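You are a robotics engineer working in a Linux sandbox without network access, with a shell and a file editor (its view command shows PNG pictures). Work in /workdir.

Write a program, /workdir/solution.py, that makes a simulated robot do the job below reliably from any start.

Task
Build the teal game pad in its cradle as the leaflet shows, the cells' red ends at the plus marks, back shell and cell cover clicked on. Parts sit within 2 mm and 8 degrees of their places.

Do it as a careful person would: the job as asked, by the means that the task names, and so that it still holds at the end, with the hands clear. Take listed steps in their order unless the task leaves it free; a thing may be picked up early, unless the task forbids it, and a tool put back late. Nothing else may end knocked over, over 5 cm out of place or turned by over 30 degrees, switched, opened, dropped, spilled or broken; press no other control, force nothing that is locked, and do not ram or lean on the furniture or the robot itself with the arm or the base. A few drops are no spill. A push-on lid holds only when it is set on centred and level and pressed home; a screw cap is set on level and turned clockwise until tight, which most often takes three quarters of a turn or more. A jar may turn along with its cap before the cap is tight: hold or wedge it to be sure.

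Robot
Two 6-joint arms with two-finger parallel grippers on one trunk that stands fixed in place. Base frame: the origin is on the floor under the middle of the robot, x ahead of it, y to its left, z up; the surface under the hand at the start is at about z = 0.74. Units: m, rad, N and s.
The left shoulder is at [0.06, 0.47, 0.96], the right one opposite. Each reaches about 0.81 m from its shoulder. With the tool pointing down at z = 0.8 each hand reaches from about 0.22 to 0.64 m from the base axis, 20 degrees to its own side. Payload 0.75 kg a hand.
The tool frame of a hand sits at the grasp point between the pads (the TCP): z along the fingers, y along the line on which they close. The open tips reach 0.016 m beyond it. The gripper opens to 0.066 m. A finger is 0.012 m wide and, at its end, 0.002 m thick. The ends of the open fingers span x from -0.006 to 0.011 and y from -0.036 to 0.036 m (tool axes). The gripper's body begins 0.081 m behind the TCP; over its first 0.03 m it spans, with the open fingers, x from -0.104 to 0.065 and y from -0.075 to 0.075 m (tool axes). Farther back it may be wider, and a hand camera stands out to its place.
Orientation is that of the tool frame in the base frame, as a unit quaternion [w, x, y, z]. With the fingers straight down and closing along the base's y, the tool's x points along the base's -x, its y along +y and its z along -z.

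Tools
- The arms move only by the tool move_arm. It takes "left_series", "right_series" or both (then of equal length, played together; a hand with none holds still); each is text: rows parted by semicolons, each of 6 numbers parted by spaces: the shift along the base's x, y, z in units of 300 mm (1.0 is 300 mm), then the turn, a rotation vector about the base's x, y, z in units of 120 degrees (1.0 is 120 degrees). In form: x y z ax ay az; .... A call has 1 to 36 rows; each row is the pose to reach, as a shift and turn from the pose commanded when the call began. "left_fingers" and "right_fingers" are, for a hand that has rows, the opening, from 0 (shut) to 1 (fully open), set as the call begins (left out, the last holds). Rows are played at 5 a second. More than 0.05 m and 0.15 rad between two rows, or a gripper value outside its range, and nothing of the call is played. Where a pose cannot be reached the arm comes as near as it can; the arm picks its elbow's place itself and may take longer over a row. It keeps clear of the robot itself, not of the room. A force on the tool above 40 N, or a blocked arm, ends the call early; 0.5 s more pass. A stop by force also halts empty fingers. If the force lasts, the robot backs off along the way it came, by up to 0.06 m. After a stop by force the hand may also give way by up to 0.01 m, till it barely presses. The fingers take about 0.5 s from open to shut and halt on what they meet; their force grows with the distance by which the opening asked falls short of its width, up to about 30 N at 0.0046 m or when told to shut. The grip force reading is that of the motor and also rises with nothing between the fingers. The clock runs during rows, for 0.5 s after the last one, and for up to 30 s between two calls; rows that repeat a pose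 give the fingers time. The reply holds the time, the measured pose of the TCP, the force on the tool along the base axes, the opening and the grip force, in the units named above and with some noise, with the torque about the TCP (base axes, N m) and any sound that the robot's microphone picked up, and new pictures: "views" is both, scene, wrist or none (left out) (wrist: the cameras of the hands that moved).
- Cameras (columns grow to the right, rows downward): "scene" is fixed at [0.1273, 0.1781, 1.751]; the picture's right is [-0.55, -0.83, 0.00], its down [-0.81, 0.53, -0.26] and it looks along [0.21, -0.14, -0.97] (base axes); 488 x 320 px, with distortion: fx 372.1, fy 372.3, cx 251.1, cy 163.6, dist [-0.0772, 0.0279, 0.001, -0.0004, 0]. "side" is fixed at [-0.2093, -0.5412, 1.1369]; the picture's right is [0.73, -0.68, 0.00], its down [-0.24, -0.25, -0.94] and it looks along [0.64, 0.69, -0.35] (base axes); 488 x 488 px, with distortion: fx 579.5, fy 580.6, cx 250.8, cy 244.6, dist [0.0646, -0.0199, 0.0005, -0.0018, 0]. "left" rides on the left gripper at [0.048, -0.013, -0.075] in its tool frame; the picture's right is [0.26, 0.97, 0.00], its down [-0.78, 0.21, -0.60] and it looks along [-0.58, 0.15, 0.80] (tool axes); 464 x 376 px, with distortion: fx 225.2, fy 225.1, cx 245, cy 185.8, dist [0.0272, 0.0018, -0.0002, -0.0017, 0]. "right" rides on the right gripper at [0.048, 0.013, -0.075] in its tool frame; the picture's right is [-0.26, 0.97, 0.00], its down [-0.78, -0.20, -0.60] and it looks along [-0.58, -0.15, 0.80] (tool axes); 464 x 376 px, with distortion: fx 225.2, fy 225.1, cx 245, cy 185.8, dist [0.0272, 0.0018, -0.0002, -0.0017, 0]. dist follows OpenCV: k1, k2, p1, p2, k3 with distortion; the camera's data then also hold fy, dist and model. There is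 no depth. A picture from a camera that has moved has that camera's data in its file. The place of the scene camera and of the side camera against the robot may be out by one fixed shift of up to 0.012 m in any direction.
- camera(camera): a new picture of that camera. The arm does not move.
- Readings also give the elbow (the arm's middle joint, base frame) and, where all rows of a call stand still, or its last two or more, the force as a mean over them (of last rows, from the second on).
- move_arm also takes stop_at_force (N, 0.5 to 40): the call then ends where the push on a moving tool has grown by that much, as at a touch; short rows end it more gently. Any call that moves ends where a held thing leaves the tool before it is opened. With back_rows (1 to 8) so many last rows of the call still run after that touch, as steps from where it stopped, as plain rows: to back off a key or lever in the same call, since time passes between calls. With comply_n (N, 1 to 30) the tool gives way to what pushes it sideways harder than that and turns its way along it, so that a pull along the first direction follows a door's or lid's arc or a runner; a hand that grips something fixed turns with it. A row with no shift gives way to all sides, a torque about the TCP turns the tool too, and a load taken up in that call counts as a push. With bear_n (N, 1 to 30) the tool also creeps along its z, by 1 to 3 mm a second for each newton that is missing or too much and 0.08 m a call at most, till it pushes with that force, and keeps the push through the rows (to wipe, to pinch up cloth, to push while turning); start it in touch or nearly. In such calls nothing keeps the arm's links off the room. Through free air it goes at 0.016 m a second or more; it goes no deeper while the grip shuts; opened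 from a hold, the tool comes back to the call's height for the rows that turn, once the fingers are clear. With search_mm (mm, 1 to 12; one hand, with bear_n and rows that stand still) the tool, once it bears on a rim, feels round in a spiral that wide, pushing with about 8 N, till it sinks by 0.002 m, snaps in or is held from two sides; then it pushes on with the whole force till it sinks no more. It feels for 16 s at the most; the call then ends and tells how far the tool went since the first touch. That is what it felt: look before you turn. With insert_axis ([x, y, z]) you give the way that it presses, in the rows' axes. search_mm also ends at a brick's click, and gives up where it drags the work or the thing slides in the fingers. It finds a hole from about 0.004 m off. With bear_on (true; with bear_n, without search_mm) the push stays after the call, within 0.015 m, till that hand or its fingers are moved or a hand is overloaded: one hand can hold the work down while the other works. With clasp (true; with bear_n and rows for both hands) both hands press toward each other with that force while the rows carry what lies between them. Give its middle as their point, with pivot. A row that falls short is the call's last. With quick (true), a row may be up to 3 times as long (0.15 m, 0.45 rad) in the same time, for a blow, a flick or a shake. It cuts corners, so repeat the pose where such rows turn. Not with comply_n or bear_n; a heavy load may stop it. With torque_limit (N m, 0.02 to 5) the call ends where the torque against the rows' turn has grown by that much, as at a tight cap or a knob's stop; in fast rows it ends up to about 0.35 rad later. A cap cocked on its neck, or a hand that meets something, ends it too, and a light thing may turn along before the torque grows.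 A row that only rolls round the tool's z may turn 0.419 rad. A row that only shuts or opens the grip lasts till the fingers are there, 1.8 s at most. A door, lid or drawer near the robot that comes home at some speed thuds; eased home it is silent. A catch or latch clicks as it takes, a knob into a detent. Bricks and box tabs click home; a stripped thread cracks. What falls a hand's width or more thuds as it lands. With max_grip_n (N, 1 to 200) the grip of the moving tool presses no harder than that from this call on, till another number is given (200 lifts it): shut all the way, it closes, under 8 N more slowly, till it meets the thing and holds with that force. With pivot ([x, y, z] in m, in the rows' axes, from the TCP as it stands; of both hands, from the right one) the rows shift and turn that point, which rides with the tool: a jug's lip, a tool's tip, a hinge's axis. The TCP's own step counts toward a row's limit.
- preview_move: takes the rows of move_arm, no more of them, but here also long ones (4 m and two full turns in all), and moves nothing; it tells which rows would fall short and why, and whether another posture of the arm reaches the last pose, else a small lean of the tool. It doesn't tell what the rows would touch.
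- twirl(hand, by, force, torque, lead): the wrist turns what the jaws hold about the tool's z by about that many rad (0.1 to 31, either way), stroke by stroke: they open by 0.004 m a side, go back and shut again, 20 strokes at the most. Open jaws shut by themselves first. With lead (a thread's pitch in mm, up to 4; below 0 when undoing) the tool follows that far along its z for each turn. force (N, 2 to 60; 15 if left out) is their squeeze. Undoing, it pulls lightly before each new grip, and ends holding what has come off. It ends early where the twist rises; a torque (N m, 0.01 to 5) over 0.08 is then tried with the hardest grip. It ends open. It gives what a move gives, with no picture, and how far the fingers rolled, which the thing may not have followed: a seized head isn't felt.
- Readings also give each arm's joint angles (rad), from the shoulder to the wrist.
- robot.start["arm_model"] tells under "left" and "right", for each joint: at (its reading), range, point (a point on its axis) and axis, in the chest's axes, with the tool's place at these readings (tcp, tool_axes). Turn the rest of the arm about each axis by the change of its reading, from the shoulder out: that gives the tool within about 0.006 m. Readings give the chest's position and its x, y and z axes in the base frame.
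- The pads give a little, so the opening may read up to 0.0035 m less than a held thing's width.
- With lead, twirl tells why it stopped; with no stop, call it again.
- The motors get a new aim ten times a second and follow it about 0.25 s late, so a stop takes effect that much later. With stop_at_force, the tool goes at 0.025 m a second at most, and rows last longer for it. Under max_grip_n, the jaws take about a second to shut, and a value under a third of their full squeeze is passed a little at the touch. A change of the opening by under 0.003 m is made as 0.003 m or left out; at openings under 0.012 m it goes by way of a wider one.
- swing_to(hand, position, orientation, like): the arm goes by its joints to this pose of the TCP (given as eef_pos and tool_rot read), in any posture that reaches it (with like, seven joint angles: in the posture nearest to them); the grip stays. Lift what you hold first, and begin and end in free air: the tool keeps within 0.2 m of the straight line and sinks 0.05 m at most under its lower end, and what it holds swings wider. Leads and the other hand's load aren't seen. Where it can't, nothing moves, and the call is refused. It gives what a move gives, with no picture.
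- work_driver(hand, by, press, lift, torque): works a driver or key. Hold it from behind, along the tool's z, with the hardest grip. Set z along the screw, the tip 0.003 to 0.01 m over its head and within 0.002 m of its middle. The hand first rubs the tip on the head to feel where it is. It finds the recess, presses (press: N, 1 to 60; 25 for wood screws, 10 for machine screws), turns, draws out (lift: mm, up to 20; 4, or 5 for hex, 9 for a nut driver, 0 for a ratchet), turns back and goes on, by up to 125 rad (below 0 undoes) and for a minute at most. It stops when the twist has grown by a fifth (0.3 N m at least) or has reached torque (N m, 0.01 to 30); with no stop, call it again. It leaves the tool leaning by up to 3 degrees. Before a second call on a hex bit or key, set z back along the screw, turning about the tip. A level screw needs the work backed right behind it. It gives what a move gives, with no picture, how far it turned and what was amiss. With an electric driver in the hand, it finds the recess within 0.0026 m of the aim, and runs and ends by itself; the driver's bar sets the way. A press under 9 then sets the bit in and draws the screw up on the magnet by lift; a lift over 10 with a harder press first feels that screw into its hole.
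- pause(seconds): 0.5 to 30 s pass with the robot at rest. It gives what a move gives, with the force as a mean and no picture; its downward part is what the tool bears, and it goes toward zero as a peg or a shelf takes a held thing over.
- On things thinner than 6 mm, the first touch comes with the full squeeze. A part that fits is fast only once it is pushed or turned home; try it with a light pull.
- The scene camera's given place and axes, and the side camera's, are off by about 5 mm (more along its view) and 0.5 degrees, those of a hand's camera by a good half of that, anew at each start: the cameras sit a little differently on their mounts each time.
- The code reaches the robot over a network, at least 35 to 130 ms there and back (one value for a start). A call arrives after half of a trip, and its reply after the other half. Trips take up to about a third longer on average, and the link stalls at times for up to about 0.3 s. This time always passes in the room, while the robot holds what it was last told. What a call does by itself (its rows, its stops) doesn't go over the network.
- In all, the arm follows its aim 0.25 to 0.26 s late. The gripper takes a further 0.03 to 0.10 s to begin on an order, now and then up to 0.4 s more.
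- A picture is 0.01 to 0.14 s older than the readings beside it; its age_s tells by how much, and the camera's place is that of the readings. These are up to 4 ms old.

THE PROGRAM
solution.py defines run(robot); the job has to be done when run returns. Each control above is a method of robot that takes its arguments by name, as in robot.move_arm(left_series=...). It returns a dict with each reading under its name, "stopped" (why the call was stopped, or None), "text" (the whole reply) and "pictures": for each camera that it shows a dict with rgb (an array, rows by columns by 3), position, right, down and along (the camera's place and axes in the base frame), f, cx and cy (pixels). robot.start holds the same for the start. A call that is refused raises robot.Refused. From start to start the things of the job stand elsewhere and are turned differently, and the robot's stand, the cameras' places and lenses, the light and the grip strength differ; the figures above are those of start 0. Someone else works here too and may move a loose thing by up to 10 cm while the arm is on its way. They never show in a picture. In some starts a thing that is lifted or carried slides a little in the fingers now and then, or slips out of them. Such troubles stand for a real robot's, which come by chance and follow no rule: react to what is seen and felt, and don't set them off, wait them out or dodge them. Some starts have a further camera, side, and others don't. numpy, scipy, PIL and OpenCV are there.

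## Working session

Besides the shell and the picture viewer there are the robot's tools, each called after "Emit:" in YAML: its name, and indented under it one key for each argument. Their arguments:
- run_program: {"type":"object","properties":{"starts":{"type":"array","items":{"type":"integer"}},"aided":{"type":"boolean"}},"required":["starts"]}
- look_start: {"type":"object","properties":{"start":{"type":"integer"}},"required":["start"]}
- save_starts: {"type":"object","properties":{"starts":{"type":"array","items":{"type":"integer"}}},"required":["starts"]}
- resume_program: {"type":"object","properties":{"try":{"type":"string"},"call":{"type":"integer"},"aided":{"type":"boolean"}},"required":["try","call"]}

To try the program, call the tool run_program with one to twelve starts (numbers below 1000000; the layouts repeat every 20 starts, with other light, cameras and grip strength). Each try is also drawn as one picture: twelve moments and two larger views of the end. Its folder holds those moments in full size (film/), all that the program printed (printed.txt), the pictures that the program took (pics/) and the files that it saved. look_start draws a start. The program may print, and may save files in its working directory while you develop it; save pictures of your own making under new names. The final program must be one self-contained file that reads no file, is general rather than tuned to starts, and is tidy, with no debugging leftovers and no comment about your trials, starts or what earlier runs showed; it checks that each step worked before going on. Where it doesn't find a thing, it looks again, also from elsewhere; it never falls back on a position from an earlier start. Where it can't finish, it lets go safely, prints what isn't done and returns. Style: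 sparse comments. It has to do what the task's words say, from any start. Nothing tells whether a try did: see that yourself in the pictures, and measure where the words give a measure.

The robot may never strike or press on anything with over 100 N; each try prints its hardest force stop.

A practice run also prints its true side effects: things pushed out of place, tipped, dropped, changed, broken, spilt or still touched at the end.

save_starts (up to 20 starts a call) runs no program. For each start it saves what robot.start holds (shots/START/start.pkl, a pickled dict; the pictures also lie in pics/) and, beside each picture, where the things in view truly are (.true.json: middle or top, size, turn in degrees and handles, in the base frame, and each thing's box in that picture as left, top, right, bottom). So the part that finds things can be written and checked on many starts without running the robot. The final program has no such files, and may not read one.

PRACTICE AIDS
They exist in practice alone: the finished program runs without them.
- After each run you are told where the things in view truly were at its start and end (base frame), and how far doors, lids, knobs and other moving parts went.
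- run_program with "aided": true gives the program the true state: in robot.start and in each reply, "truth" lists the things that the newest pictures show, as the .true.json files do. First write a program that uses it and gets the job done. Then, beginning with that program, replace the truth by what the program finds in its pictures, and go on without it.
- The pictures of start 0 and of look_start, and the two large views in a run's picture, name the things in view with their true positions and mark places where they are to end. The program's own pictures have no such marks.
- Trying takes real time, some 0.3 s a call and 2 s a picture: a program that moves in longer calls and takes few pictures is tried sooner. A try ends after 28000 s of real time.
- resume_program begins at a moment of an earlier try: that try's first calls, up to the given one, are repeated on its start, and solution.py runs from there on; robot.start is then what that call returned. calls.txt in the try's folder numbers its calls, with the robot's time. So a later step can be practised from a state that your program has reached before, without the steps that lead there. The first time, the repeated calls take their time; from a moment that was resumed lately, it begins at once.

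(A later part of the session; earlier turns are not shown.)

```bash
cd /workdir && wc -l src/*.py dev/rec.py && cat build.sh
```

```text
  226 src/a_geometry.py
  230 src/b_arm.py
  215 src/c_vision.py
   87 src/d_fingers.py
  169 src/e_parts.py
   46 src/f_calibration.py
  142 src/g_planning.py
  270 src/h_search.py
  466 src/i_job.py
   61 dev/rec.py
 1912 total
#!/bin/bash
cd /workdir; cat src/*.py dev/rec.py "$@" > solution.py; python -c "import ast;ast.parse(open('solution.py').read())"
```

```bash
cd /workdir && cat src/i_job.py
```

```text
# ---------------------------------------------------------------- the job

SHELL_FLOOR = TABLE + 14.6
EMPTY = 0.8
OVERVIEW = ((270, 330, -15), (420, 330, -10), (540, 330, 5), (520, 130, 10), (420, 90, -10), (270, 90, -15))
SHELL_VIEWS = ((50, 10, 0, 210), (165, 10, 15, 180), (100, 0, -20, 160), (-20, -15, -15, 160), (-85, 0, 20, 170), (-160, 20, 0, 160))
SURVEY = ((150, 270), (0, 270), (-150, 270), (-150, 130), (-150, 0), (150, 130), (150, 0),
          (170, -140), (170, -280), (110, -390), (0, -270), (-20, -400), (-150, -400), (-150, -270), (-150, -140), (0, -140))


def slanted(azimuth, slant):
    return spin(Z * np.radians(azimuth)) @ spin(-Y * np.radians(slant)) @ -Z


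def landmark(find):
    kind, T = find.thing.kind, settled(find.thing)
    return T, looseness(kind, T, 30, 0.5, 0.2, 10), [seen for seen in find.sightings if seen.support > 0.45]


def repose(views):
    for view in views:
        view.pose = view.arm.tool_at(view.q) @ view.arm.mount


class Job:
    def __init__(self, robot):
        self.robot = robot
        self.arms = [Arm(robot, side) for side in ('left', 'right')]
        self.busy = self.front = self.mat = self.bare = self.grasp = self.width = None
        self.things, self.last_seen = [], {}

    # ------------------------------------------------------------ looking

    def use(self, arm):
        if self.busy not in (None, arm):
            self.busy.travel(self.busy.home)
        self.busy = arm

    def view_from(self, arm, T):
        self.use(arm)
        arm.travel(T, look=True, opening=FULL_GAP)
        return arm.picture

    def view_of(self, target, distance=160, ray=slanted(0, 12)):
        options = [(*viewpoint(arm, target, distance, ray), arm) for arm in self.arms]
        _, T, arm = min(options, key=lambda option: option[0] + 0.7 * (option[2] is not self.busy))
        return self.view_from(arm, T)

    def survey(self):
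        """Calibrates the arms and cameras on the front shell and on the parts that it finds."""
        for arm in self.arms:
            arm.swing(arm.joints_for(arm.home))
        views = []
        for arm in self.arms[::-1]:
            own = [self.view_from(arm, aimed((x, -arm.sign * y, 925), 0, lean)) for x, y, lean in OVERVIEW]
            arm.mount = measure_mount(own, arm.nominal_mount)
            for view in own:
                mask_fingers(view, arm.mount, view.gap)
            views += own
        repose(views)
        self.set_mat(views)
        shell = self.find_shell(views)
        for x, y in SURVEY:
            views.append(self.view_of(np.r_[self.mat + (x, y), TABLE], 190))
        balance(views, self.mat)
        self.things = [self.front, Thing(CRADLE, self.front.pose, local=np.eye(4))]
        marks = find_parts(views, self.mat, self.things, [[SQUARE, CELL, CROSS, MOTOR, KEYS['pink'], KEYS['purple']]])
        self.move_shell(calibrate(self.arms, [shell] + [landmark(find) for find in marks if find.score > 0.45])[0])
        trace('calib2', self.front.pose[:3, 3], heading(self.front.pose), [a.errors * 1000 for a in self.arms])  # dev
        repose(views)
        self.set_mat(views)
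        groups = [[BACK], [BOARD, SQUARE, COVER], [NARROW, CELL, CROSS], [SHOULDER, MOTOR, MENU, *KEYS.values()]]
        for find in find_parts(views, self.mat, self.things, groups):
            find.thing.sure = find.score > 0.46
            self.things.append(find.thing)
        dump(what='survey', mat=self.mat, front=self.front.pose, things=[(t.kind.name, t.pose) for t in self.things], arms=[(a.mount, a.errors) for a in self.arms])  # dev

    def set_mat(self, views):
        balance(views, self.arms[0].mat)
        self.mat, self.bare = find_mat(views)
        for arm in self.arms:
            arm.mat = self.mat

    def find_shell(self, views):
        """Looks at the front shell from all round with both hands and returns it as a landmark."""
        area = np.linalg.norm(BENCH - self.mat, axis=2) < 65
        spots = likely_spots(views, FRONT, [lifted(np.eye(4), SHELL_FLOOR - TABLE)], area, 1)
        if not spots:
            raise Setback('the front shell is not on the mat')
        T = expected = turned(Z, -90, spots[0][0][:3, 3])
        trace('mat', self.mat, 'shell', T[:3, 3])  # dev
        prior, seen = doubt(30, 0.5, 0.1, 5), []
        for arm in self.arms:
            outward = np.degrees(np.arctan2(*(T[:3, 3] - arm.shoulder)[1::-1]))
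            for roll, lean, side, distance in SHELL_VIEWS * 2:
                count = sum(s.picture.arm is arm for s in seen)
                if count == len(SHELL_VIEWS):
                    break
                ray = spin(Z * np.radians(outward)) @ spin(X * np.radians(side)) @ slanted(0, lean + 15)
                view = self.view_from(arm, viewpoint(arm, T[:3, 3], distance, ray, outward + roll)[1])
                views.append(view)
                guesses = [lifted(T, rise) @ turned(Z, yaw) for yaw in ((-9, -6, -3, 0, 3, 6, 9) if count < 3 else (0,))
                           for rise in ((-10, 0, 10) if count < 1 else (0,))]
                start = max((sweep(view, FRONT.shape, U, 40 if count < 2 else 12) for U in guesses), key=lambda item: item[0])[1]
                sighting = fit(view, FRONT.shape, start, doubt(30, 30, 10, 10), (6, 4, 3, 2, 1.5, 1, 0.8, 0.8))
                trace('shell', arm.side, sighting.support, sighting.count)  # dev
                if sighting.support > 0.45 and sighting.count > 150:
                    seen.append(sighting)
                    T, = calibrate(self.arms, [(expected, prior, seen)])
            if count < 3:
                raise Setback('the front shell cannot be made out')
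        repose(views)
        self.front = Thing(FRONT, T, local=np.eye(4))
        trace('calib', T[:3, 3], heading(T), [a.errors * 1000 for a in self.arms])  # dev
        return expected, prior, seen

    def move_shell(self, T):
        for thing in self.things:
            if thing.local is not None:
                thing.pose = T @ thing.local

    def sight(self, picture, thing, prior, radius=0.0, mean=None):
        others = screens(self.things, thing)
        start = sweep(picture, thing.kind.shape, thing.pose, radius, others)[1] if radius else thing.pose
        seen = fit(picture, thing.kind.shape, start, prior, (3, 2, 1.5, 1, 0.8, 0.8), others, thing.pose if mean is None else mean)
        shown(seen, thing)  # dev
        return seen

    def watch_base(self, arm, kind, radius=0.0):
        base = next(thing for thing in self.things if thing.kind is kind and thing.local is not None)
        seen = self.sight(arm.picture, base, doubt(3, 2, 0.3, 1) if radius else doubt(0.7, 0.5, 0.2, 0.3), radius, levelled(base.pose))
        trace('   base', seen.support, seen.count, difference(seen.pose, base.pose) * [1, 1, 1, 57, 57, 57])  # dev
        if seen.support > 0.35 and seen.count > 50:
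            self.move_shell(seen.pose @ inverse(base.local))

    def watch_load(self, arm, loose=0.5):
        """Finds how the load sits between the fingers; tells whether that is still about as it was taken."""
        thing, axes, expected = arm.load, both(arm.tool[:3, :3]), arm.tool @ arm.hold
        if arm.gap < EMPTY:
            raise Setback(f'the {thing.kind.name} left the fingers')

        def sight(turn, slack, radius):
            thing.pose = arm.tool @ turned(Y, turn, TIP) @ pose(-TIP) @ arm.hold
            prior = axes @ np.diag(np.r_[slack, 0.5, slack, np.radians([0.6, 2 * slack, 0.6])] ** -2.0) @ axes.T
            return self.sight(arm.picture, thing, prior + looseness(thing.kind, thing.pose, 99, 99, 99, 99), radius)

        seen = sight(0, loose, 0)
        if seen.support < 0.42:
            wide = max((sight(turn, 4, 13) for turn in (0, -14, 14, -28, 28)), key=lambda seen: seen.support)
            seen = wide if wide.support > max(seen.support + 0.13, 0.38) else seen
        trace('   held', seen.support, seen.count, axes.T @ difference(seen.pose, expected) * [1, 1, 1, 57, 57, 57])  # dev
        thing.pose = seen.pose if seen.support > thing.kind.clarity else expected
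        arm.hold = inverse(arm.tool) @ thing.pose
        slide = np.linalg.norm(difference(inverse(arm.hold) @ pose(TIP), self.grasp @ pose(TIP)).reshape(2, 3), axis=1)
        return seen.support > 0.24 and arm.holds(self.width) and (slide < (3.2, 0.15)).all()

    def read_turn(self, thing):
        """The cross key shows its turn only by the square post on its back."""
        moment = 0
        for azimuth in (0, 120, 240):
            view = self.view_of(thing.middle, 125, slanted(azimuth, 13))
            seen = self.sight(view, thing, looseness(CROSS, thing.pose, 8, 0.5, 0.5, 1), 10)
            if seen.support > CROSS.clarity:
                thing.pose = seen.pose
                moment += squareness(view, seen.pose @ pose(17.5 * Z))
        trace('   turn', np.degrees(np.angle(moment)) / 4, abs(moment))  # dev
        thing.pose = thing.pose @ turned(Z, np.degrees(np.angle(moment)) / 4)

    def forget(self, thing):
        self.things.remove(thing)
        self.last_seen[thing.kind] = thing.middle

    def seek(self, kind):
        """Looks for a part close to where it was last, then round about, then over the whole bench."""
        near, turn = np.r_[self.last_seen.get(kind, self.mat)[:2], TABLE], CHANCE.uniform(0, 360)
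        rounds = [(60, [(near, 150, slanted(turn + azimuth, 22)) for azimuth in (0, 120, 240)]),
                  (170, [(near + spin(Z * np.radians(turn + 60 * k)) @ X * 85, 170, slanted(turn, 12)) for k in range(6)]),
                  (999, [(np.r_[self.mat + at + CHANCE.uniform(-30, 30, 2), TABLE], 180, slanted(turn, 12)) for at in SURVEY])]
        rivals, views = (MENU, KEYS['white']) if kind in (MENU, KEYS['white']) else (kind,), []
        for radius, looks in rounds[0 if kind in self.last_seen else 2:]:
            views += [self.view_of(np.maximum(target, (TRUNK + 30, -999, 0)), *look) for target, *look in looks]
            balance(views, self.mat)
            area = search_area(self.mat, [thing for thing in self.things if thing.local is None])
            area *= np.linalg.norm(BENCH - near[:2], axis=2) < radius
            finds = [find for rival in rivals for anyhow in (False, True) for find in search(views, rival, self.things, area, anyhow)]
            finds = [find for find in assign(finds, self.things, needed) if find.thing.kind is kind]
            trace('seek', kind.name, radius, *[f'{f.score:.2f}@{f.thing.middle.round()} up{f.thing.pose[2, 2]:.2f}' for f in finds[:3]])  # dev
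            if finds and finds[0].score > {60: 0.42, 170: 0.45, 999: 0.3}[radius]:
                finds[0].thing.sure = radius < 999 or finds[0].score > 0.5
                self.things.append(finds[0].thing)
                return
        self.last_seen.pop(kind, None)
        raise Setback(f'no {kind.name} is to be seen')

    def free_spots(self, thing):
        """Spots of bare mat with room for the thing and the fingers, each nearest to a handy place."""
        taken = cv2.blur(self.bare, (5, 5)) < 0.35
        taken |= (abs(BENCH - self.mat) > MAT / 2).any(2)
        for other in self.things:
            if other is not thing:
                taken[bench_cells(carry(other.pose, other.kind.shape.skin[0]))] = True
        room = PITCH * cv2.distanceTransform((~taken).astype(np.uint8), cv2.DIST_L2, 5)
        spots = BENCH[room >= min(thing.kind.shape.radius + 18, 0.9 * room.max())]
        return [spots[np.linalg.norm(spots - handy, axis=1).argmin()] for handy in ((310, 0), (350, 150), (350, -150), (450, 260), (450, -260))]

    # ------------------------------------------------------------ handling

    def pick(self, plan):
        arm, thing, kind = plan.arm, plan.thing, plan.thing.kind
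        self.use(arm)
        known = thing.pose = plan.pick @ inverse(plan.grasp)
        prior = looseness(kind, known, 8, *((2, 3) if kind is BOARD else (0.5, 0.5)), 8)
        top = carry(known, kind.shape.corners)[:, 2].max() - carry(plan.pick, TIP)[2]

        def look(radius):
            seen = self.sight(arm.picture, thing, prior, radius, known)
            trace('   see', seen.support, seen.count, difference(seen.pose, thing.pose) * [1, 1, 1, 57, 57, 57])  # dev
            if seen.support > kind.clarity and seen.count > 25:
                thing.pose = seen.pose
            elif radius > 2:
                self.forget(thing)
                raise Setback(f'the {kind.name} is not where it was')
            return both(arm.tool[:3, :3]).T @ difference(thing.pose @ plan.grasp, arm.tool)

        arm.travel(lifted(plan.pick, top + 28), look=True, opening=plan.width + PICK_STROKE + 3, max_grip_n=kind.squeeze)
        look(10)
        if (np.linalg.norm(difference(thing.pose, known).reshape(2, 3), axis=1) > (7, 0.17)).any():
            return False
        for attempt in range(4):
            if attempt:
                arm.go(lifted(arm.tool, top + 14), 3, look=True)
                look(2)
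            for height in (top + 8, top + 2.5, 0):
                arm.go(lifted(thing.pose @ plan.grasp, height), 4 if height > top + 5 else 1.5, free=height > 0, look=True,
                       opening=plan.width + PICK_STROKE)
                miss = look(2 * (height > top + 5))
            if (abs(miss[:3]) < np.array([1.3, 1.6, 0.9]) * (1 + attempt / 4)).all():
                break
            trace('   miss', miss)  # dev
        arm.stay(6, opening=0)
        trace('   gap', arm.gap, plan.width, arm.reply[arm.side + '_grasp_force'], 'miss', miss * [1, 1, 1, 57, 57, 57])  # dev
        if not arm.holds(plan.width) or abs(miss[2]) > 3:
            self.forget(thing)
            self.let_go(arm, max(arm.gap, plan.width) + 6)
            raise Setback(f'the grip on the {kind.name} failed')
        arm.load, arm.hold = thing, nudged(inverse(plan.grasp), miss * (1, 0, 1, 0, 1, 0))
        self.grasp, self.width = plan.grasp, plan.width
        arm.go(lifted(arm.tool, 20), 6, look=True)
        self.watch_load(arm, 1)
        return True

    def let_go(self, arm, opening):
        arm.go(lifted(arm.tool, 0.8), 0.5, free=False)
        arm.stay(4, opening=opening)
        arm.load = None
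        arm.go(lifted(arm.tool, 30), 5, free=False, look=True)

    def put_down(self, arm, goal):
        thing = arm.load
        arm.travel(lifted(goal @ inverse(arm.hold), 12), look=True)
        self.watch_load(arm)
        arm.go(lifted(goal @ inverse(arm.hold), -0.7), 2.5, free=False)
        thing.pose = shifted(goal, (arm.tool @ arm.hold - goal)[:3, 3] * (1, 1, 0))
        self.let_go(arm, max(self.width, arm.gap) + 8)

    def set_aside(self, arm):
        goals = np.array([turned(Z, yaw, (*spot, TABLE)) @ arm.load.kind.rests[0] @ S for spot in self.free_spots(arm.load)
                          for yaw in range(0, 360, 15) for S in arm.load.kind.symmetries[:1 + 23 * (arm.load.kind is CELL)]])
        tools = goals @ inverse(arm.hold)
        self.put_down(arm, goals[(strain(arm, tools) + strain(arm, lifted(tools, 65)) + 10 * tools[:, 2, 2]).argmin()])

    def insert(self, arm, step, seat):
        """Steers the load into its seat by eye; where it lands on a rim, it is wiggled under a light push."""
        thing = arm.load
        outward = unit((carry(self.front.pose, seat[:3, 3]) - arm.shoulder) * (1, 1, 0))
        across = np.cross(Z, outward)

        def tool(height, shift=0, turn=0.0):
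            return nudged(self.front.pose @ seat, np.r_[Z * height + shift, Z * turn]) @ inverse(arm.hold)

        def look(radius=0.0, why=''):
            if not self.watch_load(arm) and radius:
                raise Setback(f'the {thing.kind.name} slid in the fingers')
            self.watch_base(arm, step.base, radius)
            error = difference(thing.pose, self.front.pose @ seat)
            trace('  ERR' if not why else ' ' + why, thing.kind.name, np.r_[error[:3] @ np.c_[outward, across, Z], error[3:] * 57], arm.force @ np.c_[outward, across, Z])  # dev
            return error[2]

        def wiggle(height, count):
            phase = np.arange(1, 34) / 33
            swell = np.sin(np.pi * phase) ** 0.6
            twist = 0.07 * count if thing.kind is CROSS else min(0.05, 0.7 / thing.kind.shape.radius) * (thing.kind.turns != ROUND)
            sways = (np.outer((-1) ** count * (0.7 + 0.4 * count) * np.sin(2 * np.pi * phase), outward)
                     + np.outer((4 + count) * swell * np.sin(10 * np.pi * phase), across))
            turns = twist * swell * np.sin(7 * np.pi * phase)
            arm.follow([arm.joints_for(tool(height - 1.5 * at, *sway)) for at, *sway in zip(phase, sways, turns)], free=False, look=True)

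        def sink():
            height, stalls = step.stroke + 1.5, 0
            for _ in range(8):
                aim, tight = height - 4 if height > 4.5 else -1, step.fit == 'tight' and height < step.stroke - 1.2
                if tight:
                    arm.go(tool(-1), 1, free=False)
                    arm.push(19 + 8 * stalls, look=True)
                elif stalls:
                    wiggle(max(height - 2.7, -1), stalls)
                else:
                    arm.go(tool(aim, -0.3 * outward), 1, rest=2, free=False, look=True)
                before, height = height, look(0, 'PUSH' if tight else 'WIGGLE' if stalls else 'LAND')
                stalls = 0 if height < (before - 1.2 if stalls else aim + 1.4) else stalls + 1
                if height < 1.2 or stalls > (0 if step.fit == 'snap' else 2):
                    break
            return height < {'loose': min(2.2, step.stroke - 1), 'tight': step.stroke - 1.2, 'snap': np.inf}[step.fit]

        if thing.kind is BACK:
            arm.travel(tool(30, -50 * X), look=True)
            look(5)
        arm.travel(tool(step.stroke + 22), look=True)
        look(0 if thing.kind is BACK else 5)
        for attempt in range(4):
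            if attempt:
                arm.go(tool(step.stroke + 13), 3, look=True)
                look(3)
            for height in (9, 5, 1.5):
                arm.go(tool(step.stroke + height, -0.3 * outward), 4 if height > 5 else 1.5, look=True)
                look()
            if sink():
                return
        raise Setback(f'the {thing.kind.name} does not go in')

    def press(self, thing, whim):
        """Presses straight down on the middle of a part with the fingertips."""
        kind = thing.kind
        top = np.r_[thing.middle[:2], carry(thing.pose, kind.shape.corners)[:, 2].max() + 2.5]
        yaws, opening = {BACK: ((90, 270), FULL_GAP), CELL: ((0, 180), 4), COVER: (range(0, 360, 15), 28)}[kind]
        tools = np.array([aimed(top, heading(self.front.pose) + yaw, lean) @ turned(X, side) @ pose(-TIP)
                          for yaw in yaws for lean in range(-40, 41, 4) for side in ((-20, -10, 0, 10, 20) if kind is CELL else (0,))])
        costs = np.array([strain(arm, tools) + strain(arm, lifted(tools, 40)) + 30 * tools[:, 2, 2] + (arm is not self.busy) for arm in self.arms])
        which, k = np.unravel_index((costs + whim * CHANCE.random(costs.shape)).argmin(), costs.shape)
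        arm, local = self.arms[which], inverse(self.front.pose) @ tools[k]
        dip = top[2] - carry(tools[k], on_fingers(finger_section(TIP[2]), opening))[..., 2].min()
        self.use(arm)
        arm.travel(lifted(tools[k], dip + 25), look=True, opening=opening)
        self.watch_base(arm, BOARD if kind is CELL else BACK, 4)
        for height in (10, 4, -1.5):
            arm.go(lifted(self.front.pose @ local, height + dip * (kind is not CELL)), 1.5 + height / 4 * (height > 0), free=height > 0)
        trace(' PRESS', kind.name, arm.side, angle(tools[k][:3, 2], -Z), dip)  # dev
        with contextlib.suppress(Setback):
            arm.push(35)
        arm.travel(lifted(tools[k], dip + 30), look=True)

    def seated(self, thing):
        """Whether the part lies in its seat; in doubt it is looked at from two more sides."""
        kind = thing.kind
        for look in range(3):
            if look:
                self.view_of(thing.middle, 130, slanted(100 * (-1) ** look, 20))
            self.watch_base(self.busy, thing.step.base, 4)
            seen = self.sight(self.busy.picture, thing, looseness(kind, thing.pose, 0.7, 2, 3, 3))
            error = abs(difference(seen.pose, thing.pose))
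            trace(' CHECK', kind.name, seen.support, seen.count, both(self.front.pose[:3, :3]).T @ difference(seen.pose, thing.pose) * [1, 1, 1, 57, 57, 57])  # dev
            if seen.support > kind.clarity and (error < (1.6, 1.6, 1.7 + 2.5 * (thing.step.fit == 'snap'), 0.09, 0.09, 0.11)).all():
                return True
        return False

    def snapped(self, thing, before):
        for attempt in range(4):
            if sum(arm.snaps for arm in self.arms) > before:
                return True
            if attempt < 3:
                self.press(thing, 3 * attempt)
        return False

    def place(self, plan, step):
        arm, thing, snaps = plan.arm, plan.thing, sum(arm.snaps for arm in self.arms)
        seat = inverse(self.front.pose) @ plan.put @ inverse(plan.grasp)
        self.insert(arm, step, seat)
        self.let_go(arm, plan.width + RELEASE_STROKE + 0.5)
        thing.step, thing.local = step, seat
        self.move_shell(self.front.pose)
        if not self.seated(thing) or step.fit == 'snap' and not self.snapped(thing, snaps):
            self.forget(thing)
            raise Setback(f'the {thing.kind.name} does not sit right')

    def advance(self, step, tries):
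        """Takes a part one leg nearer to its seat."""
        loose = [thing for thing in self.things if thing.kind is step.kind and thing.local is None]
        if not loose:
            return self.seek(step.kind)
        if step.kind is CROSS and loose[0].sure and loose[0].pose[2, 2] > 0.9:
            self.read_turn(loose[0])
        goal = self.front.pose @ step.seat
        plan = min((plan_transfer(self.arms, self.things, thing, goal, lambda: self.free_spots(thing), 3 + tries, 0.5 * tries)
                    for thing in loose), key=lambda plan: plan.cost + 3 * (not plan.thing.sure))
        trace('STEP', step.kind.name, plan.arm.side, plan.cost, 'seat' if plan.seats else 'relay', 'lean', angle(plan.pick[:3, 2], -Z), angle(plan.put[:3, 2], -Z), plan.thing.middle, 'width', plan.width, plan.thing.sure)  # dev
        if not plan.thing.sure:
            self.forget(plan.thing)
        elif not np.isfinite(plan.cost):
            self.forget(plan.thing)
            raise Setback(f'the {step.kind.name} cannot be reached')
        elif not self.pick(plan):
            return
        elif plan.seats:
            self.place(plan, step)
        else:
            self.put_down(plan.arm, plan.put @ inverse(plan.grasp))

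    def recover(self):
        """Leaves the working hand empty, with its load put down or noted as lost."""
        arm = self.busy
        arm.stay(6)
        if arm.gap > EMPTY:
            self.set_aside(arm)
        else:
            arm.load.pose = arm.tool @ arm.hold
            self.forget(arm.load)
            self.let_go(arm, self.width + 4)

    def open_steps(self):
        return [step for step in STEPS if not any(thing.step is step for thing in self.things)]

    def build(self):
        tries, setbacks = dict.fromkeys(STEPS, 0), dict.fromkeys(STEPS, 0)
        while self.open_steps() and tries[step := self.open_steps()[0]] < 12:
            checkpoint(self)  # dev
            try:
                if self.busy.load:
                    self.recover()
                self.advance(step, setbacks[step])
            except (Setback, self.robot.Refused) as setback:
                print(f'{step.kind.name}: {setback}')
                trace('SETBACK', setback)  # dev
                setbacks[step] += 1
                if setbacks[step] > 3: break  # dev
            tries[step] += 1

    def finish(self):
        """Lets go and takes the hands clear."""
        for arm in sorted(self.arms, key=lambda arm: arm is not self.busy):
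            for _ in range(3):
                with contextlib.suppress(Setback, self.robot.Refused):
                    if arm.load:
                        self.recover()
                    arm.travel(arm.home)
                    break


def run(robot):
    robot = Recorder(robot)  # dev
    job = Job(robot)
    if restore(job): job.survey = lambda: 0  # dev
    skip_steps()  # dev
    for _ in range(3):
        try:
            job.survey()
        except (Setback, robot.Refused) as setback:
            print(f'survey: {setback}')
        else:
            job.build()
            break
    job.finish()
    left = [step.kind.name for step in job.open_steps()]
    print('Not done: ' + ', '.join(left) if left else 'The game pad is built.')
    print('real', round(time.time() - _T0), 'cpu', round(time.process_time()), 'sim', job.busy.reply['clock'])  # dev
```

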